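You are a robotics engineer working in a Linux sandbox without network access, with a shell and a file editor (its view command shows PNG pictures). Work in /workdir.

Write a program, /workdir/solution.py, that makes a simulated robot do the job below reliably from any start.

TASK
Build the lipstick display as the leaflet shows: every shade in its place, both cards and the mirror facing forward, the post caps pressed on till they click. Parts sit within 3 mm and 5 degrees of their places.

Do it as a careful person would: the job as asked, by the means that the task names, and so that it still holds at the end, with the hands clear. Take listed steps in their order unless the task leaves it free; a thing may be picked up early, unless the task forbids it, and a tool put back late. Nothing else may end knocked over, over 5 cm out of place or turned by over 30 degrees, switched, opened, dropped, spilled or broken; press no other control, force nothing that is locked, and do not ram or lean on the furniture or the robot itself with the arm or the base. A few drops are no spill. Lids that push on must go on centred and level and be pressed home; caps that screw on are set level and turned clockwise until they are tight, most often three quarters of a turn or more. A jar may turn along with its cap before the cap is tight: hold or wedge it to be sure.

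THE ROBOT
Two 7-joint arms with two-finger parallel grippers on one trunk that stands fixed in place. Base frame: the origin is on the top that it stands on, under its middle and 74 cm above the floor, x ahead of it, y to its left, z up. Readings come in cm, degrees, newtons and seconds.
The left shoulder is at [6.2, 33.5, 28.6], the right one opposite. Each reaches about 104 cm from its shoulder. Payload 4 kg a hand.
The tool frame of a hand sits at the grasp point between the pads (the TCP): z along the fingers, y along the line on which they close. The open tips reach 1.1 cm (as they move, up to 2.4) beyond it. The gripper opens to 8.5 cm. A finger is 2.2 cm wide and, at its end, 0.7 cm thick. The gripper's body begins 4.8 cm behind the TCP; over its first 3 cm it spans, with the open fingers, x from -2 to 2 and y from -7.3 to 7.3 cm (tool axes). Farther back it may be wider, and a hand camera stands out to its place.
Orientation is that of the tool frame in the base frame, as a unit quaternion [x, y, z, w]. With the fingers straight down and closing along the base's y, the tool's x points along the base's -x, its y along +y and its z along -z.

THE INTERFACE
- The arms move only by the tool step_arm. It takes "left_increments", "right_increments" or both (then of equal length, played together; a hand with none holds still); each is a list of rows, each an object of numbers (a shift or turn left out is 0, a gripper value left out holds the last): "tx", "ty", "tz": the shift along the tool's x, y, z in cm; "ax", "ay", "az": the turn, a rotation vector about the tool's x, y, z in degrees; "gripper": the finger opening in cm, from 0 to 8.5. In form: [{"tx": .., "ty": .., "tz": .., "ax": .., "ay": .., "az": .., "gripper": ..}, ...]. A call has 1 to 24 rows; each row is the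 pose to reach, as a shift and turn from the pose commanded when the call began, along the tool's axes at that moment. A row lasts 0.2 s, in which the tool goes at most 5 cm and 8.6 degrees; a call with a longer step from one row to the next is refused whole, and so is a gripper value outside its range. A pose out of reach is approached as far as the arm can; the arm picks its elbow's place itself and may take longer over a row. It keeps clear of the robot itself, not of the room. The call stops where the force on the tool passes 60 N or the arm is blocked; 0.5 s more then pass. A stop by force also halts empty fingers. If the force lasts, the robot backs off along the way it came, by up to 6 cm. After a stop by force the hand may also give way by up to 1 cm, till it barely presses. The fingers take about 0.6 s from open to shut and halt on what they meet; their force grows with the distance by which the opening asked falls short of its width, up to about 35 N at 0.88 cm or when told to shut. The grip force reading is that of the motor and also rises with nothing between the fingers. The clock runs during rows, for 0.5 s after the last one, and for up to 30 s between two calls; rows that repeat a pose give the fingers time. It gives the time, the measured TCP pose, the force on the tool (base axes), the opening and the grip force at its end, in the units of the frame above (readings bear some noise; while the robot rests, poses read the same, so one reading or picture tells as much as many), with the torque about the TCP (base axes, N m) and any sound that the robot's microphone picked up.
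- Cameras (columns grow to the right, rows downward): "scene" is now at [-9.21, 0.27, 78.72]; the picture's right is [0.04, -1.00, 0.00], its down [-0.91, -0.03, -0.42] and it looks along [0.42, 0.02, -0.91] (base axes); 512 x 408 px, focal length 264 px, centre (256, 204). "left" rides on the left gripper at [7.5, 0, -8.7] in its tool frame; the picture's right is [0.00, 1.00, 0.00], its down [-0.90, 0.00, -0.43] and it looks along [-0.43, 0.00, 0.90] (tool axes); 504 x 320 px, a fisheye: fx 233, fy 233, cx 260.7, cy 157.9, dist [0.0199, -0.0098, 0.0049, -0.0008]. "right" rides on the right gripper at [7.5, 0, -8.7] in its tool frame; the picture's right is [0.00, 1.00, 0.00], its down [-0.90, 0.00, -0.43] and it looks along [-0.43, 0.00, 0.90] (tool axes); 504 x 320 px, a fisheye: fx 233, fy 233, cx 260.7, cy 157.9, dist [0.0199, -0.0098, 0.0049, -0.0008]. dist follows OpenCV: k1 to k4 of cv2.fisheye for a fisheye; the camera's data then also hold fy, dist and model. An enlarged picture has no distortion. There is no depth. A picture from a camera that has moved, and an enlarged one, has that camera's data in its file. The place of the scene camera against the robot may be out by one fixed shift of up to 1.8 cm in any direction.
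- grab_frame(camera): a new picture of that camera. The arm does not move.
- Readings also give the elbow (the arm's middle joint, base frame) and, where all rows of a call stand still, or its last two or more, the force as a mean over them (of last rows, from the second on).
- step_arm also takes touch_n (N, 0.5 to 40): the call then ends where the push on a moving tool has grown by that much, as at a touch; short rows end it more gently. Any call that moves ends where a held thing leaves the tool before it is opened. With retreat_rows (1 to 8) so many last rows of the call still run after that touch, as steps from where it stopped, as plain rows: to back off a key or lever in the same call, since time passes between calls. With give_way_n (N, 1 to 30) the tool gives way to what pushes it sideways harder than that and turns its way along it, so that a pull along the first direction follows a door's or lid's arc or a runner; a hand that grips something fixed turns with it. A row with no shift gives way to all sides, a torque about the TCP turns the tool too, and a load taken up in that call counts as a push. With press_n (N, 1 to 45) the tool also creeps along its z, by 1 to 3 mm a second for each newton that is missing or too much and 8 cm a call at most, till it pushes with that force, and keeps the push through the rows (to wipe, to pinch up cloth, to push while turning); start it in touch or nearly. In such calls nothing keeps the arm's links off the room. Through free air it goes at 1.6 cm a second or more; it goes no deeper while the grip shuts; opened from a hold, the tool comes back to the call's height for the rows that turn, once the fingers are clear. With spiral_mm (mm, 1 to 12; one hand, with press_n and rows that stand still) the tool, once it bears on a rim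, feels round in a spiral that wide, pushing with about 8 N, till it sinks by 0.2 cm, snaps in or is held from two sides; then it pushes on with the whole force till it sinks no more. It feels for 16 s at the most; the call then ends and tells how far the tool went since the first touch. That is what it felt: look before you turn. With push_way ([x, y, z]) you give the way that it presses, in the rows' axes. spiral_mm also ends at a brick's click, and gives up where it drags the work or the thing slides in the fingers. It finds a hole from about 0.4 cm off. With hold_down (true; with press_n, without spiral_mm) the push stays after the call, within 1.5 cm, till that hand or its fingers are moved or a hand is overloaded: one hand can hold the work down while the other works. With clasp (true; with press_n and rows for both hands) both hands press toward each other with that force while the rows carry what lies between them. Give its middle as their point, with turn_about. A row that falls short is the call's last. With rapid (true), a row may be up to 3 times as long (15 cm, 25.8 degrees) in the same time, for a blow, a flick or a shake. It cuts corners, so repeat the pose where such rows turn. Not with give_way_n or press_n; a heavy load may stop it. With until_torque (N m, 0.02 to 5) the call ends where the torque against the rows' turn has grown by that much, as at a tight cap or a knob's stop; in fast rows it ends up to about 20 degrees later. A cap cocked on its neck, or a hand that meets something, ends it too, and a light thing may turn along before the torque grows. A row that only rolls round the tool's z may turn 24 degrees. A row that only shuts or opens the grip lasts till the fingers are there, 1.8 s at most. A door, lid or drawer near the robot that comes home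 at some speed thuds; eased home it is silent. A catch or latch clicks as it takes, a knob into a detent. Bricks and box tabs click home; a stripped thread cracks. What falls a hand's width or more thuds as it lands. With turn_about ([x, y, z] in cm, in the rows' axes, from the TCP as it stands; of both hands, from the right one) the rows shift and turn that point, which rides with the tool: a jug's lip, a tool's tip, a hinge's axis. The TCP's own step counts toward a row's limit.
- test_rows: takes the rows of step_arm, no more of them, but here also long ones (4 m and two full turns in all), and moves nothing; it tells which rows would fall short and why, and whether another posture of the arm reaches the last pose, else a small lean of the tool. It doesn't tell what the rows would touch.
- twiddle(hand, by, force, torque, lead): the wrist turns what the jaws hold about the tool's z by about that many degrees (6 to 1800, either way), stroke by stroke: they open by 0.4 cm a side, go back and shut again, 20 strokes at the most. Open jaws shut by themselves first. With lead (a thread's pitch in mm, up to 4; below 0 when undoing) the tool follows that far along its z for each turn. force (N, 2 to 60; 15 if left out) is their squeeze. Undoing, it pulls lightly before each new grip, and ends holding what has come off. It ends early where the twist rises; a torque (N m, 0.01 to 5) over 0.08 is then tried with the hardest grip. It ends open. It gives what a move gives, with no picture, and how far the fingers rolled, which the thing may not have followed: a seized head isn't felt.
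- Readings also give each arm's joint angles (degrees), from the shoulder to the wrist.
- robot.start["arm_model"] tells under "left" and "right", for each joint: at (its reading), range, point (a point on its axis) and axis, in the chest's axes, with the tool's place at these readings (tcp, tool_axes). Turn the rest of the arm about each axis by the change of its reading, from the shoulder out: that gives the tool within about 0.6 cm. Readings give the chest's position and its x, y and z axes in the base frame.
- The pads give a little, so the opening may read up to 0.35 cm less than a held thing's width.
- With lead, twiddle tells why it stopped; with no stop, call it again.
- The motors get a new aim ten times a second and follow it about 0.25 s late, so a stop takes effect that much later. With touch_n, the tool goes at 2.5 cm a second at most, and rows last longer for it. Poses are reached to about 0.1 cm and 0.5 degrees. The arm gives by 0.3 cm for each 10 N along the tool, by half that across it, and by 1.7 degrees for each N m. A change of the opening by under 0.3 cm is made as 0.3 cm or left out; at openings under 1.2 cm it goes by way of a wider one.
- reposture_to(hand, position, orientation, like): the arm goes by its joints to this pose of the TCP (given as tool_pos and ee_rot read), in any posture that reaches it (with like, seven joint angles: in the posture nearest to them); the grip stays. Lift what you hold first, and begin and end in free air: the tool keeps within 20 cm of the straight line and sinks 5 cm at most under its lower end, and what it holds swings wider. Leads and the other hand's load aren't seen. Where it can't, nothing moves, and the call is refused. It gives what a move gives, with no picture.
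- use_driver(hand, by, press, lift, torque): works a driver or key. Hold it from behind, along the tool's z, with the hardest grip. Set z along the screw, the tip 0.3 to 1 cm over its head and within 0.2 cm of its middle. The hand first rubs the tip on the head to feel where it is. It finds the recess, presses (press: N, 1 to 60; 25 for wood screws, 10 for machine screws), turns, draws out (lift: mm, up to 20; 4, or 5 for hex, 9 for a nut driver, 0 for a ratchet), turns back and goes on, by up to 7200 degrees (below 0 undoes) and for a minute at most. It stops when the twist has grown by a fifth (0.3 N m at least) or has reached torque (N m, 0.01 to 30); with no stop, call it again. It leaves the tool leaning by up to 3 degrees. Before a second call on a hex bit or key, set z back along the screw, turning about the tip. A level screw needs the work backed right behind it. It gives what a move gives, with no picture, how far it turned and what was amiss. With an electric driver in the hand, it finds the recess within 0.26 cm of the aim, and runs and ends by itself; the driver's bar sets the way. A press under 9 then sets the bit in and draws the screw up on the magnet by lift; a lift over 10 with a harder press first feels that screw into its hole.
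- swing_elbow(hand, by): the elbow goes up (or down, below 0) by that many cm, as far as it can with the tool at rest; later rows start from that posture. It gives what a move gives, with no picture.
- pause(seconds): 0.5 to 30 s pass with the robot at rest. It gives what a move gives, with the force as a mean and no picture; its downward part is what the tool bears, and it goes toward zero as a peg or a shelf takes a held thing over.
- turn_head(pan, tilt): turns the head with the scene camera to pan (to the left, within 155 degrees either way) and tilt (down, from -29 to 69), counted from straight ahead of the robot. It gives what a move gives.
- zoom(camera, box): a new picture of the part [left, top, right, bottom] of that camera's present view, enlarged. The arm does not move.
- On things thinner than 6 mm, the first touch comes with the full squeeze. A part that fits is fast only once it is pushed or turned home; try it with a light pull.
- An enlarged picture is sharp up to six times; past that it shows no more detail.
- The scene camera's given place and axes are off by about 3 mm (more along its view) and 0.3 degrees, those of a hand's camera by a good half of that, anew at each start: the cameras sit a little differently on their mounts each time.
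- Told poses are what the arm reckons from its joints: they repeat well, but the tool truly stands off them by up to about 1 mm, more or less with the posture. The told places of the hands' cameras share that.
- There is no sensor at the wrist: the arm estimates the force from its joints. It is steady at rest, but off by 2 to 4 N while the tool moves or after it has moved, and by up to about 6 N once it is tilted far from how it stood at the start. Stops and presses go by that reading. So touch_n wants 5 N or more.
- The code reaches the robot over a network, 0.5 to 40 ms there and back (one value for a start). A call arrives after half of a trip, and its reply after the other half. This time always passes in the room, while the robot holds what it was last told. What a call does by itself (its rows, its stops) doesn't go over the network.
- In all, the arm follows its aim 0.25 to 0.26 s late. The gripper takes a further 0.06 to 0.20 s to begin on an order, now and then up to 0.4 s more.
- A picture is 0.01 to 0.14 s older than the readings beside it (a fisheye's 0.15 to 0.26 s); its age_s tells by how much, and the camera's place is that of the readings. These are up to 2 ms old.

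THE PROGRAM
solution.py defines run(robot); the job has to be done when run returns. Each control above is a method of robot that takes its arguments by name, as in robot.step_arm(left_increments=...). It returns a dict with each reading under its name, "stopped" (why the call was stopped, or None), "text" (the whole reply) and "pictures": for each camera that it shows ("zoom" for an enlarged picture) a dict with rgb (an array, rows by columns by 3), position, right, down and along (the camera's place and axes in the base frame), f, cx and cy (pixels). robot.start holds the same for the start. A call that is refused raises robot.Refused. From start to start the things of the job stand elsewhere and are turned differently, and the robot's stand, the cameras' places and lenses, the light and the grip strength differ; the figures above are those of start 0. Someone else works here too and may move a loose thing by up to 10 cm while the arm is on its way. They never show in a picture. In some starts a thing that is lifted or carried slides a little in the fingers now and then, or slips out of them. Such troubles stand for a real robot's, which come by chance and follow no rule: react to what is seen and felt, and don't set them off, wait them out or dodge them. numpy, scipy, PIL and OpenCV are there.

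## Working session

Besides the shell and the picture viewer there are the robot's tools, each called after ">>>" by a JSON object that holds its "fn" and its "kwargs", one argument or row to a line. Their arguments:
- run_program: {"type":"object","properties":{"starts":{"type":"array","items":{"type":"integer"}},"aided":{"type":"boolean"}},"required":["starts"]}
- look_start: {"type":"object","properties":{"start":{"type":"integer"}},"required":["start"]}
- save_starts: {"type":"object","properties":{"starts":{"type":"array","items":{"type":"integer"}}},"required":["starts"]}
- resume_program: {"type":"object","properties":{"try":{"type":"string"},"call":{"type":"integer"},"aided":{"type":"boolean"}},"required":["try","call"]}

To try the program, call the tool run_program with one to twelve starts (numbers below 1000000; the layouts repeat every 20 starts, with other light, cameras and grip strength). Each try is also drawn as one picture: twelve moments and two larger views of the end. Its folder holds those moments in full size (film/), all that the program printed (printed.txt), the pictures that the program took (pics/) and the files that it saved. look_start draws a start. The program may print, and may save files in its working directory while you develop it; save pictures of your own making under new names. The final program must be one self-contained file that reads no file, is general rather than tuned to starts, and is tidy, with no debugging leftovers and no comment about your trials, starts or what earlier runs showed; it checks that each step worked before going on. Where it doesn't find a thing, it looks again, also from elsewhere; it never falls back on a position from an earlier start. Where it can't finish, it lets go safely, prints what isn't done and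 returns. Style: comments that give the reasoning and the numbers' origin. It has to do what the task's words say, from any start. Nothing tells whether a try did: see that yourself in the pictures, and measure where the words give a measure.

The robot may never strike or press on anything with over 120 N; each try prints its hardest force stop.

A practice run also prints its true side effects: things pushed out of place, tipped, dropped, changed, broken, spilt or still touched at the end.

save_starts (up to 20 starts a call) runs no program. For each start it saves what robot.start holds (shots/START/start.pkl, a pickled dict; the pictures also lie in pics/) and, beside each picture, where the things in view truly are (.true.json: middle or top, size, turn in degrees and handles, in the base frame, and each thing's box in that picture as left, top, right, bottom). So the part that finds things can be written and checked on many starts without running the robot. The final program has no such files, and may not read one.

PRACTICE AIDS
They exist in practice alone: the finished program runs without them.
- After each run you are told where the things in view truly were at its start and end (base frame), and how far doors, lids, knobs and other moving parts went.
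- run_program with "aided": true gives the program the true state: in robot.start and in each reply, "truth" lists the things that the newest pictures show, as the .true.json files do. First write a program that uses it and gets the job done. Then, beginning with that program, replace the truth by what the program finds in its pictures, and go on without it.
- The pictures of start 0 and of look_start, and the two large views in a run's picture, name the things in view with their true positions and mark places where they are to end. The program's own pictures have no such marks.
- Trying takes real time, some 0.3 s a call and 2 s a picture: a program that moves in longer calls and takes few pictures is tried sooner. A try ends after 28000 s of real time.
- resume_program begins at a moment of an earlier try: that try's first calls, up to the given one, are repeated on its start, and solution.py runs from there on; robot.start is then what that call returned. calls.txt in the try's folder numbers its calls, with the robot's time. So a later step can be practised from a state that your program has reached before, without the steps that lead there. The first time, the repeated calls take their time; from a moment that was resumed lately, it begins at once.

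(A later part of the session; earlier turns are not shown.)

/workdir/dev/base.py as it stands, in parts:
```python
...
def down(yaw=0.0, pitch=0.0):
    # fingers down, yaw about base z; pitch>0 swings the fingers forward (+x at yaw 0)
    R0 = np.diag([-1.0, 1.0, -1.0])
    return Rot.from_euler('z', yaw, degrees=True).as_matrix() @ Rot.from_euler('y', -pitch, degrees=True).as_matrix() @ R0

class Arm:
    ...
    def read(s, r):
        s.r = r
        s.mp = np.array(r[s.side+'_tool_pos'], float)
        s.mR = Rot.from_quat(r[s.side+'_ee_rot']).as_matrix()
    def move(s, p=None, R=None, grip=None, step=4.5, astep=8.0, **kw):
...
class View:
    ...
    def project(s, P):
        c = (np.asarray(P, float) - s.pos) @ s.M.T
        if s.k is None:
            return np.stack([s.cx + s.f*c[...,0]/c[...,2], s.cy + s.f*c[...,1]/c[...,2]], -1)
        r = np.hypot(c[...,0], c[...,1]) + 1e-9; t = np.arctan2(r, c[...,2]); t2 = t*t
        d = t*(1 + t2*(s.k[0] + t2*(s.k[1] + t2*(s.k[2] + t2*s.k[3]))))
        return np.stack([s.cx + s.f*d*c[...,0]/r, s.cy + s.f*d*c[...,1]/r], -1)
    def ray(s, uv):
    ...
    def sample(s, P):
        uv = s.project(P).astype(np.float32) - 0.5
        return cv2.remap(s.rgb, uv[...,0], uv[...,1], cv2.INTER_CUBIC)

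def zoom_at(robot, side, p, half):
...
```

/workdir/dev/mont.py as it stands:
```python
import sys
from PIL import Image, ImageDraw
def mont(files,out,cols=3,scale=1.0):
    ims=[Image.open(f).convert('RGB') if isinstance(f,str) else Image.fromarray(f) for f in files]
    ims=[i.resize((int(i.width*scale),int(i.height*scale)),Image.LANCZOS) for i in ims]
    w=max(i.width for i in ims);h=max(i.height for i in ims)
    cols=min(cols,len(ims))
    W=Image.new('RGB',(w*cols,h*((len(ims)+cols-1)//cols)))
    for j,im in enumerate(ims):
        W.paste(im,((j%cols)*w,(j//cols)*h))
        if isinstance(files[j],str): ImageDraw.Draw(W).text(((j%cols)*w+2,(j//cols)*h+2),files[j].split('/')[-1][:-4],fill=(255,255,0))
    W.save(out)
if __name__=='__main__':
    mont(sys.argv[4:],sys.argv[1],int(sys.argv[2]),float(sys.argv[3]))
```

View /workdir/tmp/m.png

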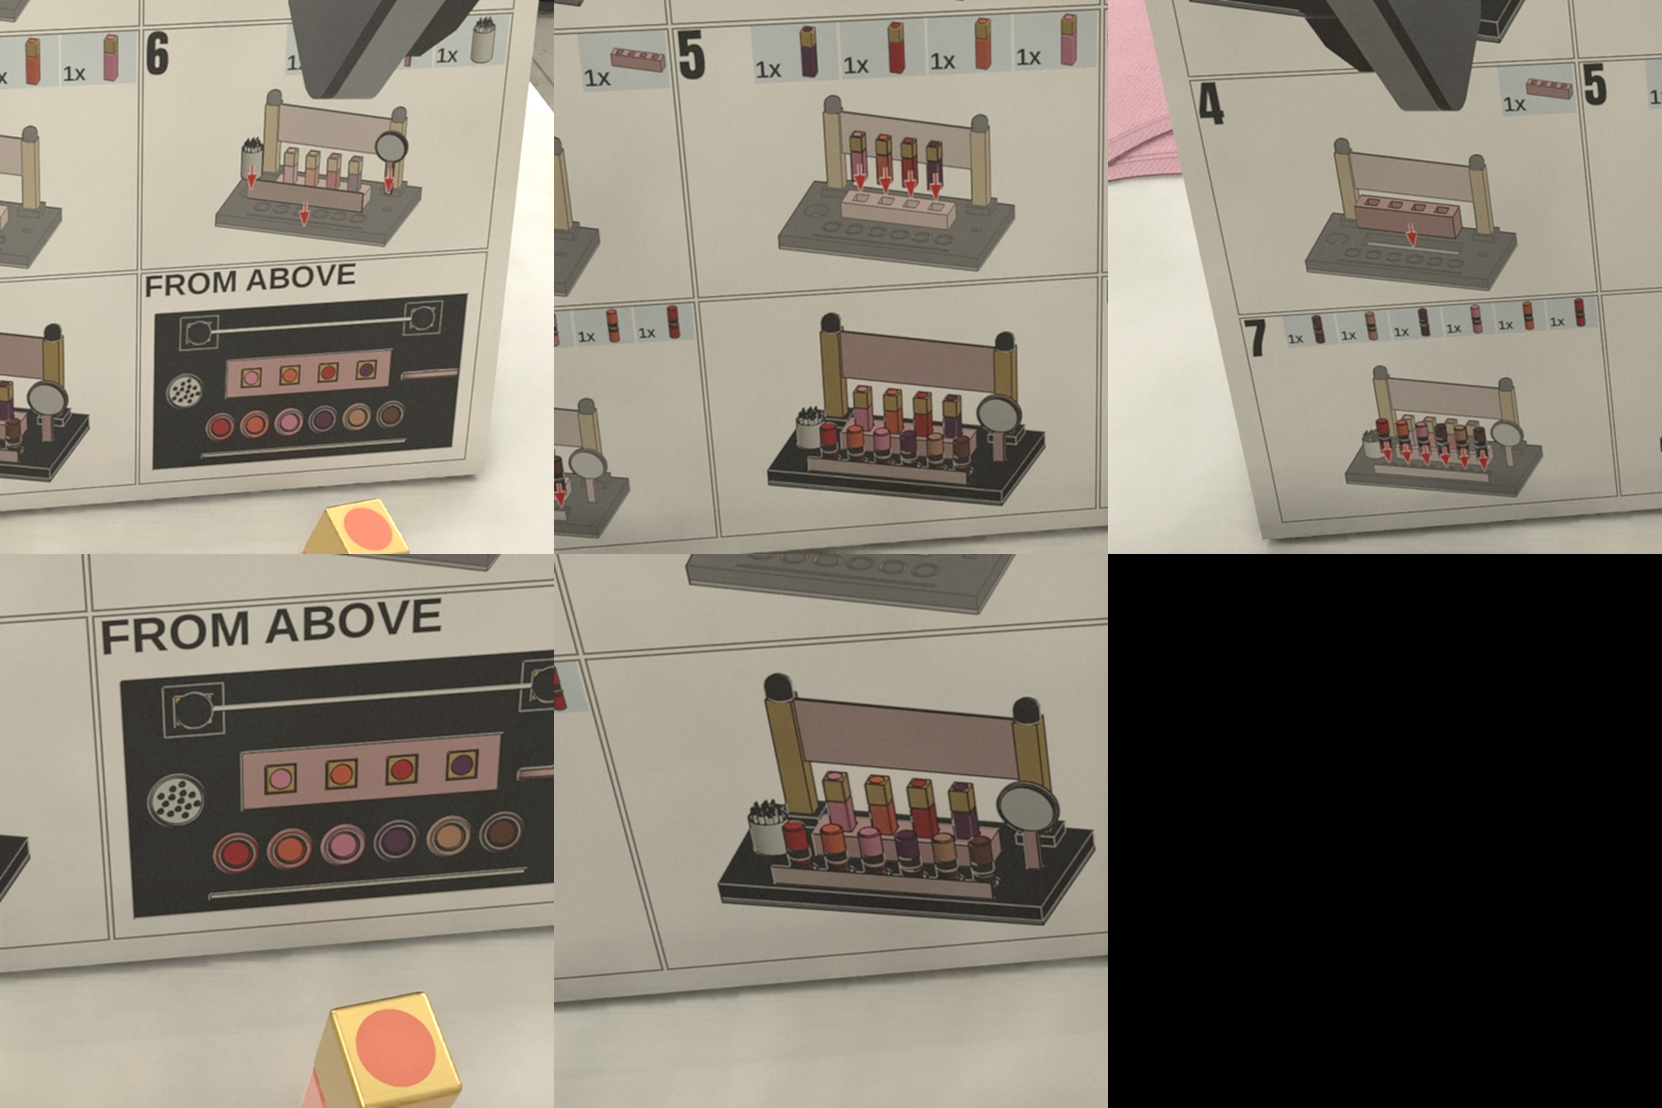

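View /workdir/tmp/m2.png

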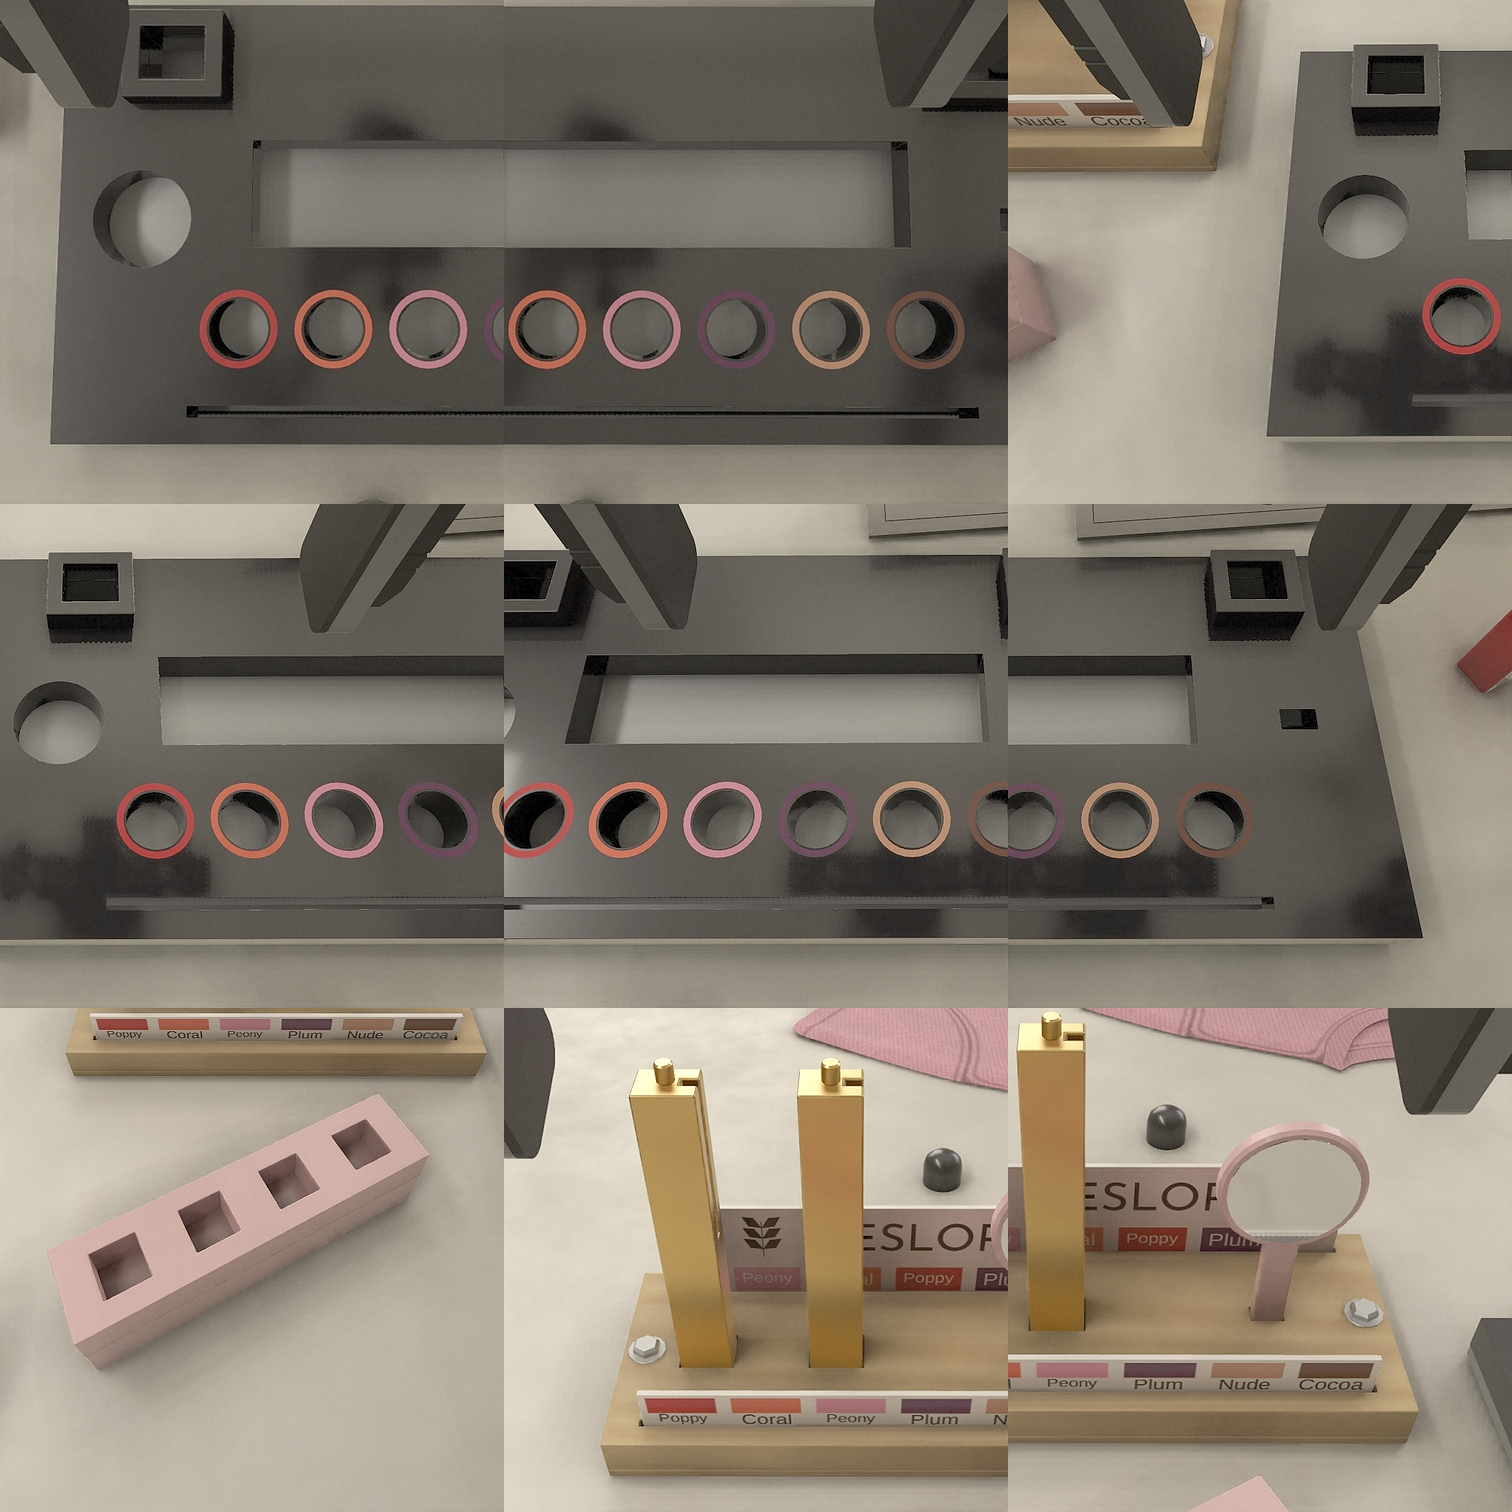

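```bash
cd /workdir; cat > dev/tools.py <<'EOF'
import json,glob,sys,os
sys.path.insert(0,os.path.dirname(__file__))
from base import *
from mont import mont
def load(f):
    p=json.load(open(f[:-4]+'.json')); p['rgb']=np.array(Image.open(f).convert('RGB')); return View(p)
def pic(run,n):
    return load(glob.glob(f'/workdir/runs/{run:03d}_*/pics/{n:03d}_*.png')[0])
def rect(v,x0,x1,y0,y1,z,res):
    xs=x1-(np.arange(int(round((x1-x0)/res)))+.5)*res; ys=y1-(np.arange(int(round((y1-y0)/res)))+.5)*res
    X,Y=np.meshgrid(xs,ys,indexing='ij')
    return v.sample(np.stack([X,Y,np.full_like(X,z)],-1))
def grid(im,x1,y1,res,step=1):
    im=im.copy()
    for x in np.arange(np.floor(x1),x1-im.shape[0]*res,-step):
        r=int((x1-x)/res); im[r:r+1,::6]=(0,255,255); cv2.putText(im,f'{x:g}',(2,r-2),0,.35,(255,255,0))
    for y in np.arange(np.floor(y1),y1-im.shape[1]*res,-step):
        c=int((y1-y)/res); im[::6,c:c+1]=(0,255,255); cv2.putText(im,f'{y:g}',(c+2,10),0,.35,(255,255,0))
    return im
def bright(im,g=1.0,gam=0.7): return (np.clip(im/255.*g,0,1)**gam*255).astype('uint8')
def save(im,f): Image.fromarray(im).save('/workdir/tmp/'+f)
def tri(views,uvs):
    A=np.zeros((3,3));b=np.zeros(3)
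    for v,u in zip(views,uvs):
        d=v.ray(np.array(u,float));P=np.eye(3)-np.outer(d,d);A+=P;b+=P@v.pos
    return np.linalg.solve(A,b)
EOF
python3 -c "
from dev.tools import *
vs=[pic(4,n) for n in (18,19,22,23,26,27)]
for z in np.arange(1.6,3.0,.1):
    out=[]
    for a,b in ((0,3),(1,4),(3,4)):
        A=rect(vs[a],27,32,-1,6,z,.03).astype(np.float32);B=rect(vs[b],27,32,-1,6,z,.03).astype(np.float32)
        f=lambda A:(A[...,0]-A[...,1])
        out.append(np.round(np.array(cv2.phaseCorrelate(f(A),f(B))[0])*.03,3))
    print(round(z,1),out)
"
```

```text
1.6 [array([ 0.299, -0.322]), array([-0.336, -0.362]), array([-0.63 , -0.011])]
1.7 [array([ 0.27 , -0.291]), array([-0.302, -0.33 ]), array([-0.563, -0.01 ])]
1.8 [array([ 0.239, -0.261]), array([-0.269, -0.299]), array([-0.485, -0.012])]
1.9 [array([ 0.206, -0.223]), array([-0.234, -0.268]), array([-0.419, -0.012])]
2.0 [array([ 0.172, -0.193]), array([-0.198, -0.237]), array([-0.348, -0.012])]
2.1 [array([ 0.138, -0.162]), array([-0.156, -0.205]), array([-0.271, -0.013])]
2.2 [array([ 0.104, -0.131]), array([-0.124, -0.175]), array([-0.203, -0.014])]
2.3 [array([ 0.063, -0.102]), array([-0.092, -0.143]), array([-0.137, -0.016])]
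2.4 [array([ 0.029, -0.069]), array([-0.057, -0.112]), array([-0.062, -0.017])]
2.5 [array([-0.002, -0.036]), array([-0.015, -0.079]), array([ 0.008, -0.017])]
2.6 [array([-0.034, -0.004]), array([ 0.023, -0.047]), array([ 0.08 , -0.015])]
2.7 [array([-0.067,  0.025]), array([ 0.059, -0.014]), array([ 0.15 , -0.016])]
2.8 [array([-0.103,  0.056]), array([0.097, 0.017]), array([ 0.224, -0.015])]
2.9 [array([-0.136,  0.09 ]), array([0.136, 0.047]), array([ 0.293, -0.014])]
```

```bash
cd /workdir; python3 -c "
from dev.tools import *
vs=[pic(4,n) for n in (18,19,22,23,26,27)]
res=.022
A=rect(vs[0],22,42,-1,17,2.5,res);B=rect(vs[5],22,42,-19,-9,2.5,res);C=rect(vs[1],22,42,-9,-1,2.5,res)
save(grid(bright(np.hstack([A,C,B]),1.3),42,17,res),'m.png')
"
```

```text
(no output)
```

View /workdir/tmp/m.png

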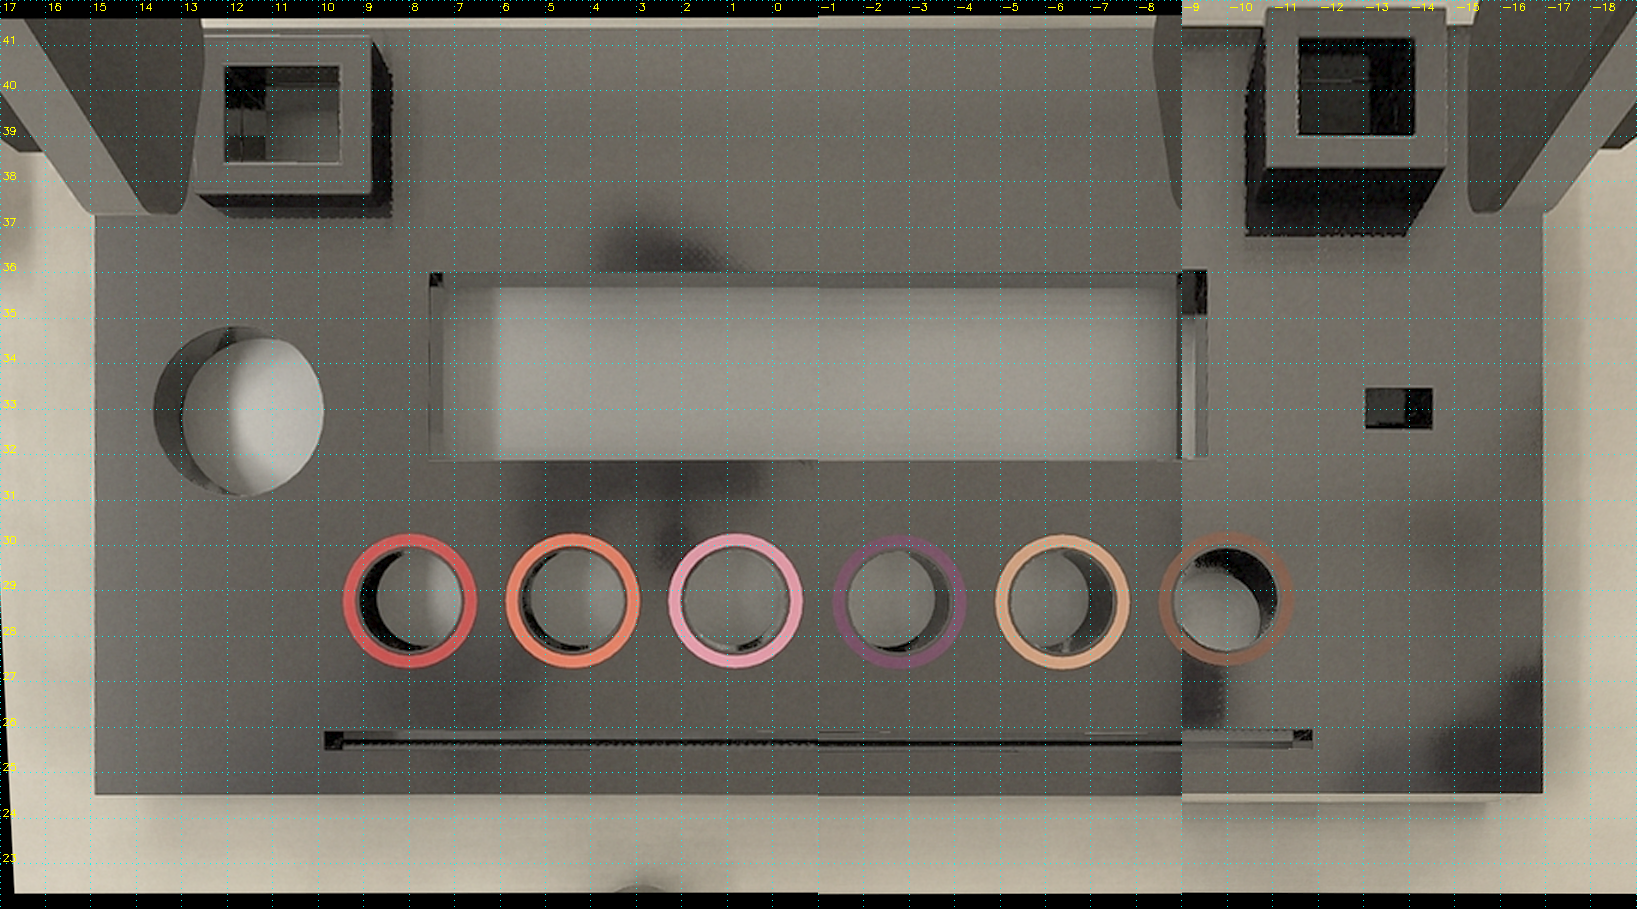

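```bash
cd /workdir; cat >> dev/base.py <<'EOF'

def cyl_move(A, p, yaw, pitch=0.0, grip=None):
    """move with the turn kept inside joint 7's range"""
    base = np.array([6.0, 33.0 if A.side=='left' else -33.0])
    def state(p, R):
        az = np.degrees(np.arctan2(*(p[:2]-base)[::-1]))
        y = np.degrees(np.arctan2(-R[0,1], R[1,1]))
        return az, y
    az0, y0 = state(A.p, A.R); az1 = np.degrees(np.arctan2(p[1]-base[1], p[0]-base[0]))
    q7 = A.r[A.side+'_joint angles'][6] * (1 if A.side=='left' else -1)
    rel0 = 180 - q7; rel0 += ((y0-az0) - rel0 + 180) % 360 - 180
    rel1 = (yaw-az1) % 360
    dy = (rel1+az1) - (rel0+az0)
    n = max(1, int(np.ceil(abs(dy)/150))); p0 = A.p.copy()
    for i in range(1, n+1):
        r = A.move(p0 + (np.array(p)-p0)*i/n, down(y0+dy*i/n, pitch), grip=grip)
    print(A.side, np.round(p,1), yaw, pitch, 'q', r[A.side+'_joint angles'], 'elb', r[A.side+'_elbow'], 'err', np.round(A.mp-A.p,2), np.round(Rot.from_matrix(A.R.T@A.mR).as_rotvec(degrees=True),2))
    return r
EOF
cat dev/base.py > solution.py; cat >> solution.py <<'EOF'

def run(robot):
    L=Arm(robot,'left'); R=Arm(robot,'right')
    c=np.array([28.8,-1,2.4])
    log=[]
    def calib(A):
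        for yaw,pitch,h in ((0,0,22),(0,0,10),(90,0,14),(90,0,26),(180,0,26),(270,0,26),(270,0,14),(0,25,14),(0,-15,20)) if A.side=='left' else ((0,0,22),(0,0,10),(270,0,14),(270,0,26),(180,0,26),(90,0,26),(90,0,14),(0,25,14),(0,-15,20)):
            Rm=down(yaw,pitch)
            p=c-Rm[:,2]*h
            if yaw==180: p=p+[-5,0,0]
            cyl_move(A,p,yaw,pitch)
            r=robot.pause(seconds=0.5)
            z=zoom_at(robot,A.side,c,12)
            log.append((A.side,{k:v for k,v in r.items() if k!='pictures'},z))
    calib(L)
    cyl_move(L,[30,15,30],0); cyl_move(L,[25,45,35],90)
    R.move([25,-45,35]); cyl_move(R,[25,-15,32],0)
    calib(R)
    pickle.dump(log,open('calib.pkl','wb'))
    cyl_move(R,[25,-10,30],270)
    for g in (8.5,4.0,2.0):
        R.move(grip=g);robot.pause(seconds=1)
        robot.zoom(camera='scene',box=[230,80,370,220])
EOF
```

```text
(no output)
```

>>> {"fn": "run_program", "kwargs": {
  "starts": [0]
}}

```text
start 0: the program ran to its end; ended at 95 s after 90 calls; force stops 0; side effects: none; picture: runs/005_start0/film.png
truly, at the start (base frame, cm): grooved post middle [42.0, 40.0, 8.9], turned -90.0 degrees; grooved post middle [42.0, 34.0, 8.9], turned -90.0 degrees; header card middle [46.3, 31.5, 4.0], turned -90.0 degrees; shade strip middle [37.7, 31.5, 2.4], turned -90.0 degrees; round mirror middle [42.0, 24.5, 6.6], turned -90.0 degrees; gloss riser middle [26.3, 33.0, 2.2], turned -62.0 degrees; wand pot middle [20.1, 47.5, 3.4], turned -1.0 degrees; red tester lipstick middle [8.1, -17.9, 3.6], turned -90.0 degrees; orange tester lipstick middle [23.0, -48.4, 3.6], turned -11.0 degrees; pink tester lipstick middle [7.7, -13.1, 3.6], turned 119.0 degrees; purple tester lipstick middle [27.7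, -35.3, 3.6], turned 53.0 degrees; beige tester lipstick middle [20.1, -11.9, 3.6], turned -122.0 degrees; brown tester lipstick middle [22.9, -41.2, 3.6], turned -136.0 degrees; pink tester gloss middle [36.9, -38.8, 3.9], turned -94.0 degrees; orange tester gloss middle [41.7, -37.3, 3.9], turned -79.0 degrees; red tester gloss middle [36.6, -23.8, 3.9], turned -63.0 degrees
truly, at the end (base frame, cm): grooved post middle [42.0, 40.0, 8.9], turned -90.0 degrees; grooved post middle [42.0, 34.0, 8.9], turned -90.0 degrees; header card middle [46.3, 31.5, 4.0], turned -90.0 degrees; shade strip middle [37.7, 31.5, 2.4], turned -90.0 degrees; round mirror middle [42.0, 24.5, 6.6], turned -90.0 degrees; gloss riser middle [26.3, 33.0, 2.2], turned -62.0 degrees; wand pot middle [20.1, 47.5, 3.4], turned -1.0 degrees; red tester lipstick middle [8.1, -17.9, 3.6], turned -90.0 degrees; orange tester lipstick middle [23.0, -48.4, 3.6], turned -11.0 degrees; pink tester lipstick middle [7.7, -13.1, 3.6], turned 119.0 degrees; purple tester lipstick middle [27.7, -35.3, 3.6], turned 53.0 degrees; beige tester lipstick middle [20.1, -11.9, 3.6], turned -122.0 degrees; brown tester lipstick middle [22.9, -41.2, 3.6], turned -136.0 degrees; pink tester gloss middle [36.9, -38.8, 3.9], turned -94.0 degrees; orange tester gloss middle [41.7, -37.3, 3.9], turned -79.0 degrees; red tester gloss middle [36.6, -23.8, 3.9], turned -63.0 degrees
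.0, -58.4] elb [8.8, 24.49, 69.71] err [ 0.   -0.06  0.05] [ 0.   -0.11 -0.11]
left [28.8 -1.  28.4] 270 0 q [80.7, 16.4, 32.6, 93.8, -9.2, 72.6, -136.4] elb [8.6, 21.1, 68.9] err [-0.01 -0.07 -0.01] [ 0.16 -0.   -0.16]
left [28.8 -1.  16.4] 270 0 q [77.2, 24.7, 29.3, 106.7, -15.0, 52.4, -130.9] elb [10.62, 15.71, 66.68] err [0.04 0.   0.01] [ 0.16 -0.    0.16]
left [22.9 -1.  15.1] 0 25 q [59.9, 24.4, -31.1, 120.4, 51.3, 51.2, 53.5] elb [15.08, 18.49, 67.01] err [-0.04 -0.01 -0.02] [-0.22 -0.18  0.05]
left [34.  -1.  21.7] 0 -15 q [11.2, 42.7, -58.5, 83.8, 22.0, 78.8, 110.7] elb [33.8, 28.42, 59.9] err [0.02 0.03 0.06] [0.21 0.29 0.14]
left [30 15 30] 0 0.0 q [-36.5, 7.9, -79.7, 106.4, 8.0, 72.4, 134.5] elb [9.48, 36.93, 70.3] err [-0.02 -0.01 -0.05] [0.11 0.11 0.  ]
left [25 45 35] 90 0.0 q [-67.8, -13.1, -25.8, 108.2, -5.7, 83.7, 133.1] elb [1.7, 24.2, 69.5] err [-0.03  0.06  0.03] [-0.   -0.   -0.16]
right [ 25 -15  32] 0 0.0 q [39.0, -5.8, -3.6, 109.5, -0.3, 76.4, 137.8] elb [2.98, -36.09, 70.39] err [ 0.07 -0.08  0.02] [ 0.23  0.11 -0.34]
right [28.8 -1.  24.4] 0 0 q [46.5, 15.9, -10.1, 100.3, 3.1, 64.3, 122.7] elb [14.3, -25.09, 69.11] err [ 0.06 -0.02 -0.01] [ 0.23  0.11 -0.23]
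right [28.8 -1.  12.4] 0 0 q [48.2, 26.0, -8.2, 111.7, 5.3, 42.9, 120.6] elb [18.6, -19.7, 66.51] err [ 0.05 -0.02  0.02] [ 0.11  0.11 -0.11]
right [28.8 -1.  16.4] 270 0 q [64.7, 21.7, 13.9, 108.9, -6.7, 50.4, 42.4] elb [13.19, -19.01, 67.59] err [0.08 0.08 0.02] [ 0.24 -0.24  0.16]
right [28.8 -1.  28.4] 270 0 q [65.0, 12.9, 13.4, 96.2, -3.3, 71.1, 39.1] elb [10.48, -24.6, 69.59] err [ 0.   -0.02  0.08] [0.08 0.08 0.08]
right [23.8 -1.  28.4] 180 0 q [80.5, 9.7, 23.4, 100.8, -3.8, 70.3, -56.4] elb [7.79, -25.89, 70.02] err [ 0.   -0.04  0.02] [-0.23  0.23  0.23]
right [28.8 -1.  28.4] 90 0 q [87.0, 14.9, 41.8, 97.0, -10.4, 71.9, -133.2] elb [7.31, -21.81, 69.1] err [-0.01  0.03  0.02] [ 0.08 -0.08  0.32]
right [28.8 -1.  16.4] 90 0 q [81.9, 23.9, 37.4, 110.1, -18.1, 51.9, -125.8] elb [9.11, -15.9, 66.9] err [ 0.02 -0.05  0.02] [ 0.16 -0.    0.16]
right [22.9 -1.  15.1] 0 25 q [65.7, 20.6, -22.1, 124.1, 48.2, 46.4, 56.5] elb [12.51, -19.9, 67.99] err [-0.01  0.03  0.03] [ 0.11 -0.07 -0.02]
right [34.  -1.  21.7] 0 -15 q [14.7, 35.3, -44.1, 87.2, 11.7, 74.9, 121.6] elb [29.42, -27.61, 63.18] err [ 0.07 -0.01  0.02] [-0.42 -0.07 -0.29]
right [ 25 -10  30] 270 0.0 q [17.9, 0.8, -32.6, 107.2, 0.8, 72.0, 39.1] elb [6.5, -33.49, 70.69] err [ 0.02 -0.05  0.  ] [-0.32 -0.16  0.08]
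```

```bash
cd /workdir; cat runs/005_start0/printed.txt; ls runs/005_start0 .
```

```text
left [28.8 -1.  24.4] 0 0 q [39.5, 18.8, -22.0, 97.5, 7.7, 65.1, 116.4] elb [16.6, 25.02, 68.5] err [-0.07  0.04  0.01] [-0.   -0.11  0.11]
left [28.8 -1.  12.4] 0 0 q [42.8, 28.8, -18.3, 108.4, 12.3, 44.8, 112.3] elb [21.1, 19.79, 65.59] err [ 0.01 -0.08 -0.03] [0.   0.11 0.11]
left [28.8 -1.  16.4] 90 0 q [58.9, 23.2, 4.3, 106.0, -2.5, 50.9, 36.6] elb [15.1, 19.01, 67.23] err [ 0.03 -0.07 -0.01] [-0.24  0.08  0.08]
left [28.8 -1.  28.4] 90 0 q [58.7, 15.1, 3.5, 93.0, -1.0, 71.8, 34.8] elb [12.22, 23.89, 69.21] err [-0.02  0.01  0.07] [ 0.08  0.08 -0.32]
left [23.8 -1.  28.4] 180 0 q [75.1, 12.0, 16.0, 97.6, -3.5, 71.0, -58.4] elb [8.8, 24.49, 69.71] err [ 0.   -0.06  0.05] [ 0.   -0.11 -0.11]
left [28.8 -1.  28.4] 270 0 q [80.7, 16.4, 32.6, 93.8, -9.2, 72.6, -136.4] elb [8.6, 21.1, 68.9] err [-0.01 -0.07 -0.01] [ 0.16 -0.   -0.16]
left [28.8 -1.  16.4] 270 0 q [77.2, 24.7, 29.3, 106.7, -15.0, 52.4, -130.9] elb [10.62, 15.71, 66.68] err [0.04 0.   0.01] [ 0.16 -0.    0.16]
left [22.9 -1.  15.1] 0 25 q [59.9, 24.4, -31.1, 120.4, 51.3, 51.2, 53.5] elb [15.08, 18.49, 67.01] err [-0.04 -0.01 -0.02] [-0.22 -0.18  0.05]
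left [34.  -1.  21.7] 0 -15 q [11.2, 42.7, -58.5, 83.8, 22.0, 78.8, 110.7] elb [33.8, 28.42, 59.9] err [0.02 0.03 0.06] [0.21 0.29 0.14]
left [30 15 30] 0 0.0 q [-36.5, 7.9, -79.7, 106.4, 8.0, 72.4, 134.5] elb [9.48, 36.93, 70.3] err [-0.02 -0.01 -0.05] [0.11 0.11 0.  ]
left [25 45 35] 90 0.0 q [-67.8, -13.1, -25.8, 108.2, -5.7, 83.7, 133.1] elb [1.7, 24.2, 69.5] err [-0.03  0.06  0.03] [-0.   -0.   -0.16]
right [ 25 -15  32] 0 0.0 q [39.0, -5.8, -3.6, 109.5, -0.3, 76.4, 137.8] elb [2.98, -36.09, 70.39] err [ 0.07 -0.08  0.02] [ 0.23  0.11 -0.34]
right [28.8 -1.  24.4] 0 0 q [46.5, 15.9, -10.1, 100.3, 3.1, 64.3, 122.7] elb [14.3, -25.09, 69.11] err [ 0.06 -0.02 -0.01] [ 0.23  0.11 -0.23]
right [28.8 -1.  12.4] 0 0 q [48.2, 26.0, -8.2, 111.7, 5.3, 42.9, 120.6] elb [18.6, -19.7, 66.51] err [ 0.05 -0.02  0.02] [ 0.11  0.11 -0.11]
right [28.8 -1.  16.4] 270 0 q [64.7, 21.7, 13.9, 108.9, -6.7, 50.4, 42.4] elb [13.19, -19.01, 67.59] err [0.08 0.08 0.02] [ 0.24 -0.24  0.16]
right [28.8 -1.  28.4] 270 0 q [65.0, 12.9, 13.4, 96.2, -3.3, 71.1, 39.1] elb [10.48, -24.6, 69.59] err [ 0.   -0.02  0.08] [0.08 0.08 0.08]
right [23.8 -1.  28.4] 180 0 q [80.5, 9.7, 23.4, 100.8, -3.8, 70.3, -56.4] elb [7.79, -25.89, 70.02] err [ 0.   -0.04  0.02] [-0.23  0.23  0.23]
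right [28.8 -1.  28.4] 90 0 q [87.0, 14.9, 41.8, 97.0, -10.4, 71.9, -133.2] elb [7.31, -21.81, 69.1] err [-0.01  0.03  0.02] [ 0.08 -0.08  0.32]
right [28.8 -1.  16.4] 90 0 q [81.9, 23.9, 37.4, 110.1, -18.1, 51.9, -125.8] elb [9.11, -15.9, 66.9] err [ 0.02 -0.05  0.02] [ 0.16 -0.    0.16]
right [22.9 -1.  15.1] 0 25 q [65.7, 20.6, -22.1, 124.1, 48.2, 46.4, 56.5] elb [12.51, -19.9, 67.99] err [-0.01  0.03  0.03] [ 0.11 -0.07 -0.02]
right [34.  -1.  21.7] 0 -15 q [14.7, 35.3, -44.1, 87.2, 11.7, 74.9, 121.6] elb [29.42, -27.61, 63.18] err [ 0.07 -0.01  0.02] [-0.42 -0.07 -0.29]
right [ 25 -10  30] 270 0.0 q [17.9, 0.8, -32.6, 107.2, 0.8, 72.0, 39.1] elb [6.5, -33.49, 70.69] err [ 0.02 -0.05  0.  ] [-0.32 -0.16  0.08]
.:
dev
pics
runs
shots
solution.py
start0
tmp

runs/005_start0:
calib.pkl
calls.txt
film
film.png
pics
printed.txt
solution.py
```

```bash
cd /workdir; cat > dev/cal1.py <<'EOF'
from tools import *
from scipy.optimize import least_squares
from scipy.ndimage import map_coordinates, gaussian_filter
log=pickle.load(open('/workdir/runs/005_start0/calib.pkl','rb'))
def find(v,F,P,N3,rng):
    u=v.project(P); n=v.project(P+0.02*N3)-u
    T3=np.cross(N3,[0,0,1.]); t=v.project(P+0.02*T3)-u; t/=np.linalg.norm(t,axis=1,keepdims=True)
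    nn=np.stack([-t[:,1],t[:,0]],1); nn*=np.sign((nn*n).sum(1))[:,None]
    s=np.arange(-rng,rng+.01,.25)
    q=u[:,None]+nn[:,None]*s[None,:,None]-.5
    pr=map_coordinates(F,[q[...,1],q[...,0]],order=1,mode='nearest')
    g=-(pr[:,4:]-pr[:,:-4]); s=s[2:-2]
    k=np.clip(g.argmax(1),1,len(s)-2); i=np.arange(len(k))
    a,b,c=g[i,k-1],g[i,k],g[i,k+1]
    off=s[k]+.25*np.clip(.5*(a-c)/(a-2*b+c-1e-9),-1,1)
    ok=(u>3).all(1)&(u<500).all(1)&(b>2)
    return u+nn*off[:,None],nn,ok
ang=np.linspace(0,2*np.pi,24,endpoint=False)
D=np.tile(np.stack([np.cos(ang),np.sin(ang),0*ang],1),(6,1)); idx=np.repeat(np.arange(6)-2.5,24)
def model(b,sp=3.6,ro=1.5,ri=1.18):
    C=np.stack([0*idx,idx*sp,0*idx],1)
    P=np.r_[C+D*ro,C+D*ri]; Rz=Rot.from_euler('z',b[3],degrees=True).as_matrix()
    return P@Rz.T+b[:3], np.r_[D,-D]@Rz.T
def corr(v,c):
    w=View.__new__(View); w.__dict__=dict(v.__dict__)
    w.pos=v.pos+c[:3]@v.M; w.M=Rot.from_rotvec(c[3:6],degrees=True).as_matrix()@v.M
    return w
for side in ('left','right'):
    vs=[View(z) for s,r,z in log if s==side]
    rs=[r for s,r,z in log if s==side]
    Fs=[gaussian_filter(v.rgb[...,0].astype(float)-v.rgb[...,1],1.0) for v in vs]
    obs=[]
    for v,F,r in zip(vs,Fs,rs):
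        b=np.array([28.8,-1,2.45,0]) 
        # coarse
        best=None
        for dx in np.arange(-.6,.61,.05):
            for dy in np.arange(-.6,.61,.05):
                P,N=model(b+[dx,dy,0,0],ro=1.34); u=v.project(P[:144])-.5
                sc=map_coordinates(F,[u[:,1],u[:,0]],order=1).mean()
                if best is None or sc>best[0]: best=(sc,dx,dy)
        b=b+[best[1],best[2],0,0]
        for rng in (4,3,2.5):
            P,N=model(b); m,nn,ok=find(v,F,P,N,rng)
            f=lambda b:((v.project(model(b)[0])-m)*nn).sum(1)[ok]
            b=least_squares(f,b,loss='soft_l1',f_scale=.3).x
        Rt=Rot.from_quat(r[side+'_ee_rot']).as_matrix()
        print(side,np.round(b,3),ok.sum(),np.round(np.median(abs(f(b))),2),'cam in tool',np.round(Rt.T@(v.pos-r[side+'_tool_pos']),2),np.round(v.M@Rt,3)[2],round(v.f))
        obs.append((m,nn,ok))
    def F(x):
        P=model(x[:4],*x[10:13])[0]
        return np.concatenate([((corr(v,x[4:10]).project(P)-m)*nn).sum(1)[ok] for v,(m,nn,ok) in zip(vs,obs)])
    x=least_squares(F,np.r_[28.8,-1,2.45,0,np.zeros(6),3.6,1.5,1.18],loss='soft_l1',f_scale=.5).x
    print('joint',np.round(x,3))
    for v,(m,nn,ok) in zip(vs,obs):
        w=corr(v,x[4:10]); f=lambda b:((w.project(model(b,*x[10:13])[0])-m)*nn).sum(1)[ok]
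        print('   ',np.round(least_squares(f,x[:4],loss='soft_l1',f_scale=.3).x-x[:4],3))
EOF
cd dev; python3 cal1.py; cd ..;  python3 dev/mont.py tmp/m.png 3 1 $(ls runs/005_start0/pics/*zoom*.png | tail -3)
```

```text
left [ 2.8812e+01 -1.0260e+00  2.4090e+00 -2.0000e-02] 288 0.45 cam in tool [ 7.54  0.09 -8.85] [-0.429  0.     0.903] 562
left [ 2.8824e+01 -1.0240e+00  2.4150e+00 -2.0000e-02] 288 0.27 cam in tool [ 7.53  0.08 -8.83] [-0.43   0.002  0.903] 315
left [28.764 -0.847  2.399 -0.039] 288 0.3 cam in tool [ 7.41  0.   -8.83] [-0.433  0.001  0.902] 396
left [28.733 -0.849  2.391 -0.033] 288 0.44 cam in tool [ 7.44 -0.01 -8.85] [-0.431  0.001  0.902] 640
left [28.565 -0.919  2.401 -0.049] 288 0.45 cam in tool [ 7.48 -0.08 -8.82] [-0.43  -0.001  0.903] 595
left [28.641 -1.122  2.401 -0.05 ] 288 0.41 cam in tool [ 7.6  -0.03 -8.84] [-0.43  -0.     0.903] 642
left [ 2.8658e+01 -1.1360e+00  2.3890e+00 -2.3000e-02] 288 0.3 cam in tool [ 7.56 -0.04 -8.83] [-0.43  -0.     0.903] 397
left [ 2.8943e+01 -1.0030e+00  2.4500e+00  2.3000e-02] 288 0.21 cam in tool [ 7.49  0.1  -8.81] [-0.43  -0.     0.903] 397
left [ 2.8734e+01 -1.0400e+00  2.3980e+00  6.0000e-03] 288 0.41 cam in tool [ 7.55  0.09 -8.82] [-0.43   0.001  0.903] 520
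joint [ 2.8692e+01 -9.8400e-01  2.6740e+00 -1.7900e-01  5.4000e-02 -9.0000e-03
 -2.9300e-01  1.4000e-02  4.5000e-02 -1.4900e-01  3.5990e+00  1.4800e+00
  1.2030e+00]
    [-0.01   0.005  0.011 -0.002]
    [ 0.001  0.003  0.011 -0.005]
    [ 0.03   0.003  0.001 -0.011]
    [-0.005  0.001  0.005 -0.002]
    [ 0.002  0.003  0.008 -0.033]
    [-0.002 -0.007  0.01  -0.028]
    [ 0.01  -0.017 -0.01   0.005]
    [ 0.017  0.025 -0.034 -0.001]
    [-0.013 -0.01   0.026  0.032]
right [28.614 -1.16   2.654  0.15 ] 288 0.31 cam in tool [ 7.59 -0.02 -8.7 ] [-0.43   0.001  0.903] 561
right [28.619 -1.183  2.672  0.168] 288 0.19 cam in tool [ 7.58 -0.03 -8.71] [-0.429  0.001  0.903] 315
right [28.562 -0.978  2.664  0.162] 288 0.19 cam in tool [ 7.44 -0.11 -8.7 ] [-0.43   0.     0.903] 394
right [28.543 -0.951  2.654  0.161] 288 0.27 cam in tool [ 7.48 -0.09 -8.71] [-0.43   0.     0.903] 635
right [28.765 -0.874  2.706  0.178] 288 0.27 cam in tool [ 7.44  0.02 -8.72] [-0.431 -0.001  0.902] 591
right [28.818 -1.133  2.672  0.163] 288 0.26 cam in tool [ 7.55  0.11 -8.7 ] [-0.431 -0.     0.902] 635
right [28.847 -1.116  2.696  0.164] 288 0.2 cam in tool [ 7.54  0.07 -8.72] [-0.431 -0.     0.902] 397
right [28.607 -1.156  2.645  0.19 ] 288 0.15 cam in tool [ 7.58 -0.05 -8.74] [-0.43   0.001  0.903] 397
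right [28.64  -1.172  2.7    0.166] 288 0.26 cam in tool [ 7.56 -0.06 -8.68] [-0.43  -0.     0.903] 519
joint [ 2.869e+01 -1.036e+00  2.616e+00 -1.310e-01  1.850e-01 -4.000e-03
  2.700e-02  1.130e-01  1.470e-01 -2.620e-01  3.607e+00  1.491e+00
  1.197e+00]
    [ 0.005  0.012 -0.031 -0.019]
    [-0.013 -0.008  0.007  0.001]
    [ 0.01  -0.006  0.007 -0.011]
    [-0.013 -0.005 -0.026 -0.009]
    [-0.005  0.003  0.001  0.009]
    [-0.006 -0.007 -0.011 -0.009]
    [ 0.02  -0.013  0.035 -0.003]
    [-0.     0.021  0.009 -0.048]
    [ 0.007 -0.001  0.002  0.014]
```

View /workdir/tmp/m.png

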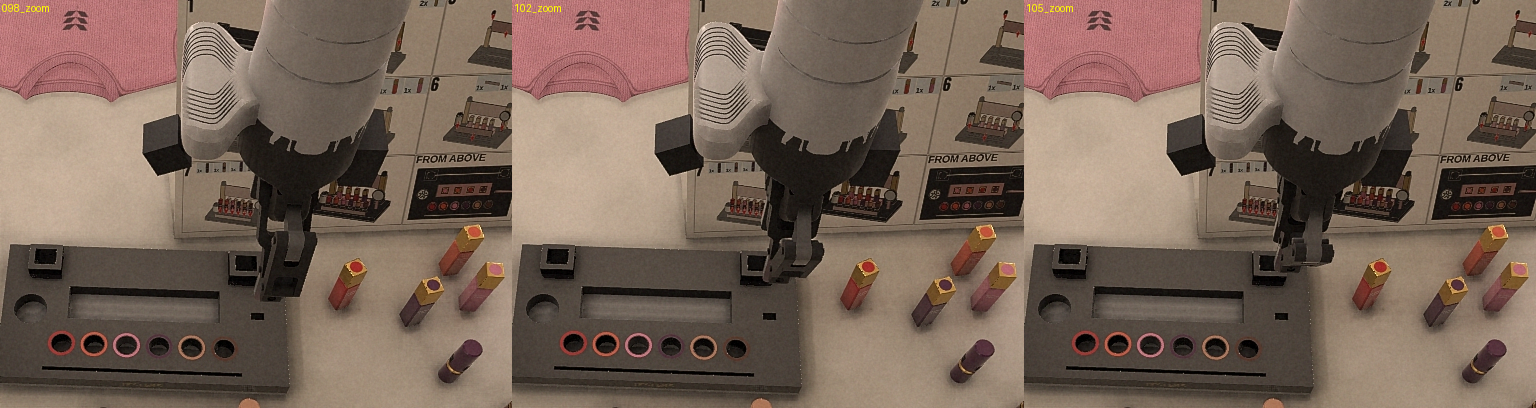

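```bash
cd /workdir; python3 -c "
from dev.tools import *
log=pickle.load(open('/workdir/runs/005_start0/calib.pkl','rb'))
c,s=0.9028,0.4300
Mt=np.array([[0,1,0],[-c,0,-s],[-s,0,c]])
for side,r,z in log:
    v=View(z); Rt=v.M.T@Mt
    Rq=Rot.from_quat(r[side+'_ee_rot']).as_matrix()
    print(side,np.round(v.pos-Rt@[7.5,0,-8.7]-r[side+'_tool_pos'],3),np.round(Rot.from_matrix(Rt@Rq.T).as_rotvec(degrees=True),2),r[side+'_ft_force'],r[side+'_ft_torque'])
"
cat dev/base.py > solution.py; cat >> solution.py <<'EOF'

def run(robot):
    L=Arm(robot,'left'); R=Arm(robot,'right')
    L.move([35,30,35]); R.move([25,-45,35])
    cyl_move(R,[30,-22,35],270)
    # left camera looks level along -y
    cyl_move(L,[30,22,38],270)
    L.move([30,12,36],down(270,64.5))
    for yaw in (270,180):
        cyl_move(R,[30,-22,30],yaw)
        for g in (8.5,4.0,2.0) if yaw==270 else (2.0,):
            R.move(grip=g);robot.pause(seconds=1)
            zoom_at(robot,'left',[30,-22,37],11)
    zoom_at(robot,'left',[30,-22,50],20)
    R.move(grip=8.5)
    L.move([30,22,38],down(270,0)); cyl_move(L,[30,30,34],90)
    # posts from above
    cyl_move(L,[42,40,24],90); zoom_at(robot,'left',[42,34,16],2.2);zoom_at(robot,'left',[42,37,14],7)
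    cyl_move(L,[42,33,30],270); zoom_at(robot,'left',[42,37,16],6)
    cyl_move(L,[42,14,28],90);cyl_move(L,[42,16,18],90,30); zoom_at(robot,'left',[42,34,11],8); zoom_at(robot,'left',[42,24.5,8],7)
    cyl_move(L,[42,14,30],90)
    cyl_move(L,[20,47.5,30],120);cyl_move(L,[20,47.5,12],120);zoom_at(robot,'left',[20.1,47.5,4],5)
    cyl_move(L,[22,45,30],90);cyl_move(L,[26.3,33,22],120);zoom_at(robot,'left',[26.3,33,4],10)
    cyl_move(L,[22,30,30],90)
    cyl_move(L,[20.8,3,22],90);cyl_move(L,[20.8,3,8],90);zoom_at(robot,'left',[20.8,3,1],3)
    cyl_move(L,[22,30,30],90)
    cyl_move(R,[28,-25,30],330);cyl_move(R,[30,-24,14],330,30);zoom_at(robot,'right',[36.6,-23.8,4],5)
    cyl_move(R,[33,-25,30],150);cyl_move(R,[33,-25,15],150,10);zoom_at(robot,'right',[36.6,-23.8,4],5)
    zoom_at(robot,'right',[27.7,-35.3,4],5)
    cyl_move(R,[25,-25,32],300);robot.grab_frame(camera='right')
    cyl_move(R,[25,-45,42],300);robot.grab_frame(camera='right')
    for i in range(30): print()
EOF
```

```text
left [-0.047  0.102  0.144] [-0.    0.05  0.06] [-0.1, 1.9, 1.2] [-0.49, 0.06, -0.2]
left [-0.035  0.096  0.126] [0.08 0.03 0.05] [-0.7, 1.9, 0.6] [-0.4, -0.06, 0.03]
left [-0.008  0.119  0.15 ] [ 0.16  0.11 -0.1 ] [-0.8, 0.6, 1.6] [-0.2, -0.18, -0.06]
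left [-0.011  0.076  0.163] [0.09 0.03 0.1 ] [-0.4, 1.4, 1.5] [-0.3, 0.07, -0.15]
left [-0.021  0.094  0.129] [0.06 0.03 0.  ] [-0.6, 1.4, -0.7] [-0.3, -0.05, -0.13]
left [-0.03   0.097  0.143] [-0.02  0.07  0.1 ] [0.1, 1.7, 0.9] [-0.45, 0.14, -0.05]
left [-0.039  0.059  0.131] [-0.01  0.08  0.11] [-1.7, 2.0, 1.4] [-0.39, -0.26, 0.01]
left [-0.04   0.099  0.1  ] [ 0.01 -0.01 -0.03] [-1.3, 1.6, 1.3] [-0.44, -0.17, -0.13]
left [-0.018  0.102  0.131] [ 0.07 -0.01  0.01] [-0.6, 2.4, 1.1] [-0.57, -0.17, -0.02]
right [-0.095 -0.017 -0.004] [ 0.05  0.03 -0.02] [-0.9, -1.7, 0.1] [0.26, -0.15, -0.06]
right [-0.09  -0.029  0.002] [ 0.05  0.06 -0.03] [0.2, -0.4, 0.5] [-0.15, -0.04, -0.1]
right [-0.101 -0.054  0.   ] [0.02 0.02 0.08] [-0.3, -1.3, 0.0] [0.09, -0.32, 0.0]
right [-0.081 -0.019  0.009] [0.01 0.   0.03] [0.1, -0.9, 0.5] [0.1, -0.04, -0.08]
right [-0.071 -0.016  0.023] [0.07 0.06 0.02] [-0.7, -1.3, -0.2] [-0.07, -0.24, 0.04]
right [-0.107 -0.038  0.009] [ 0.06 -0.01  0.01] [-2.4, 0.0, 1.0] [-0.11, -0.47, 0.01]
right [-0.065 -0.028  0.029] [ 0.06 -0.02  0.01] [-0.8, -0.2, -1.2] [-0.01, -0.22, -0.21]
right [-0.089 -0.042  0.011] [ 0.04 -0.02  0.04] [0.0, -2.6, -1.5] [0.19, -0.1, 0.23]
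right [-0.066 -0.056  0.001] [-0.01  0.    0.03] [-0.7, 0.0, -2.1] [-0.07, -0.23, -0.1]
```

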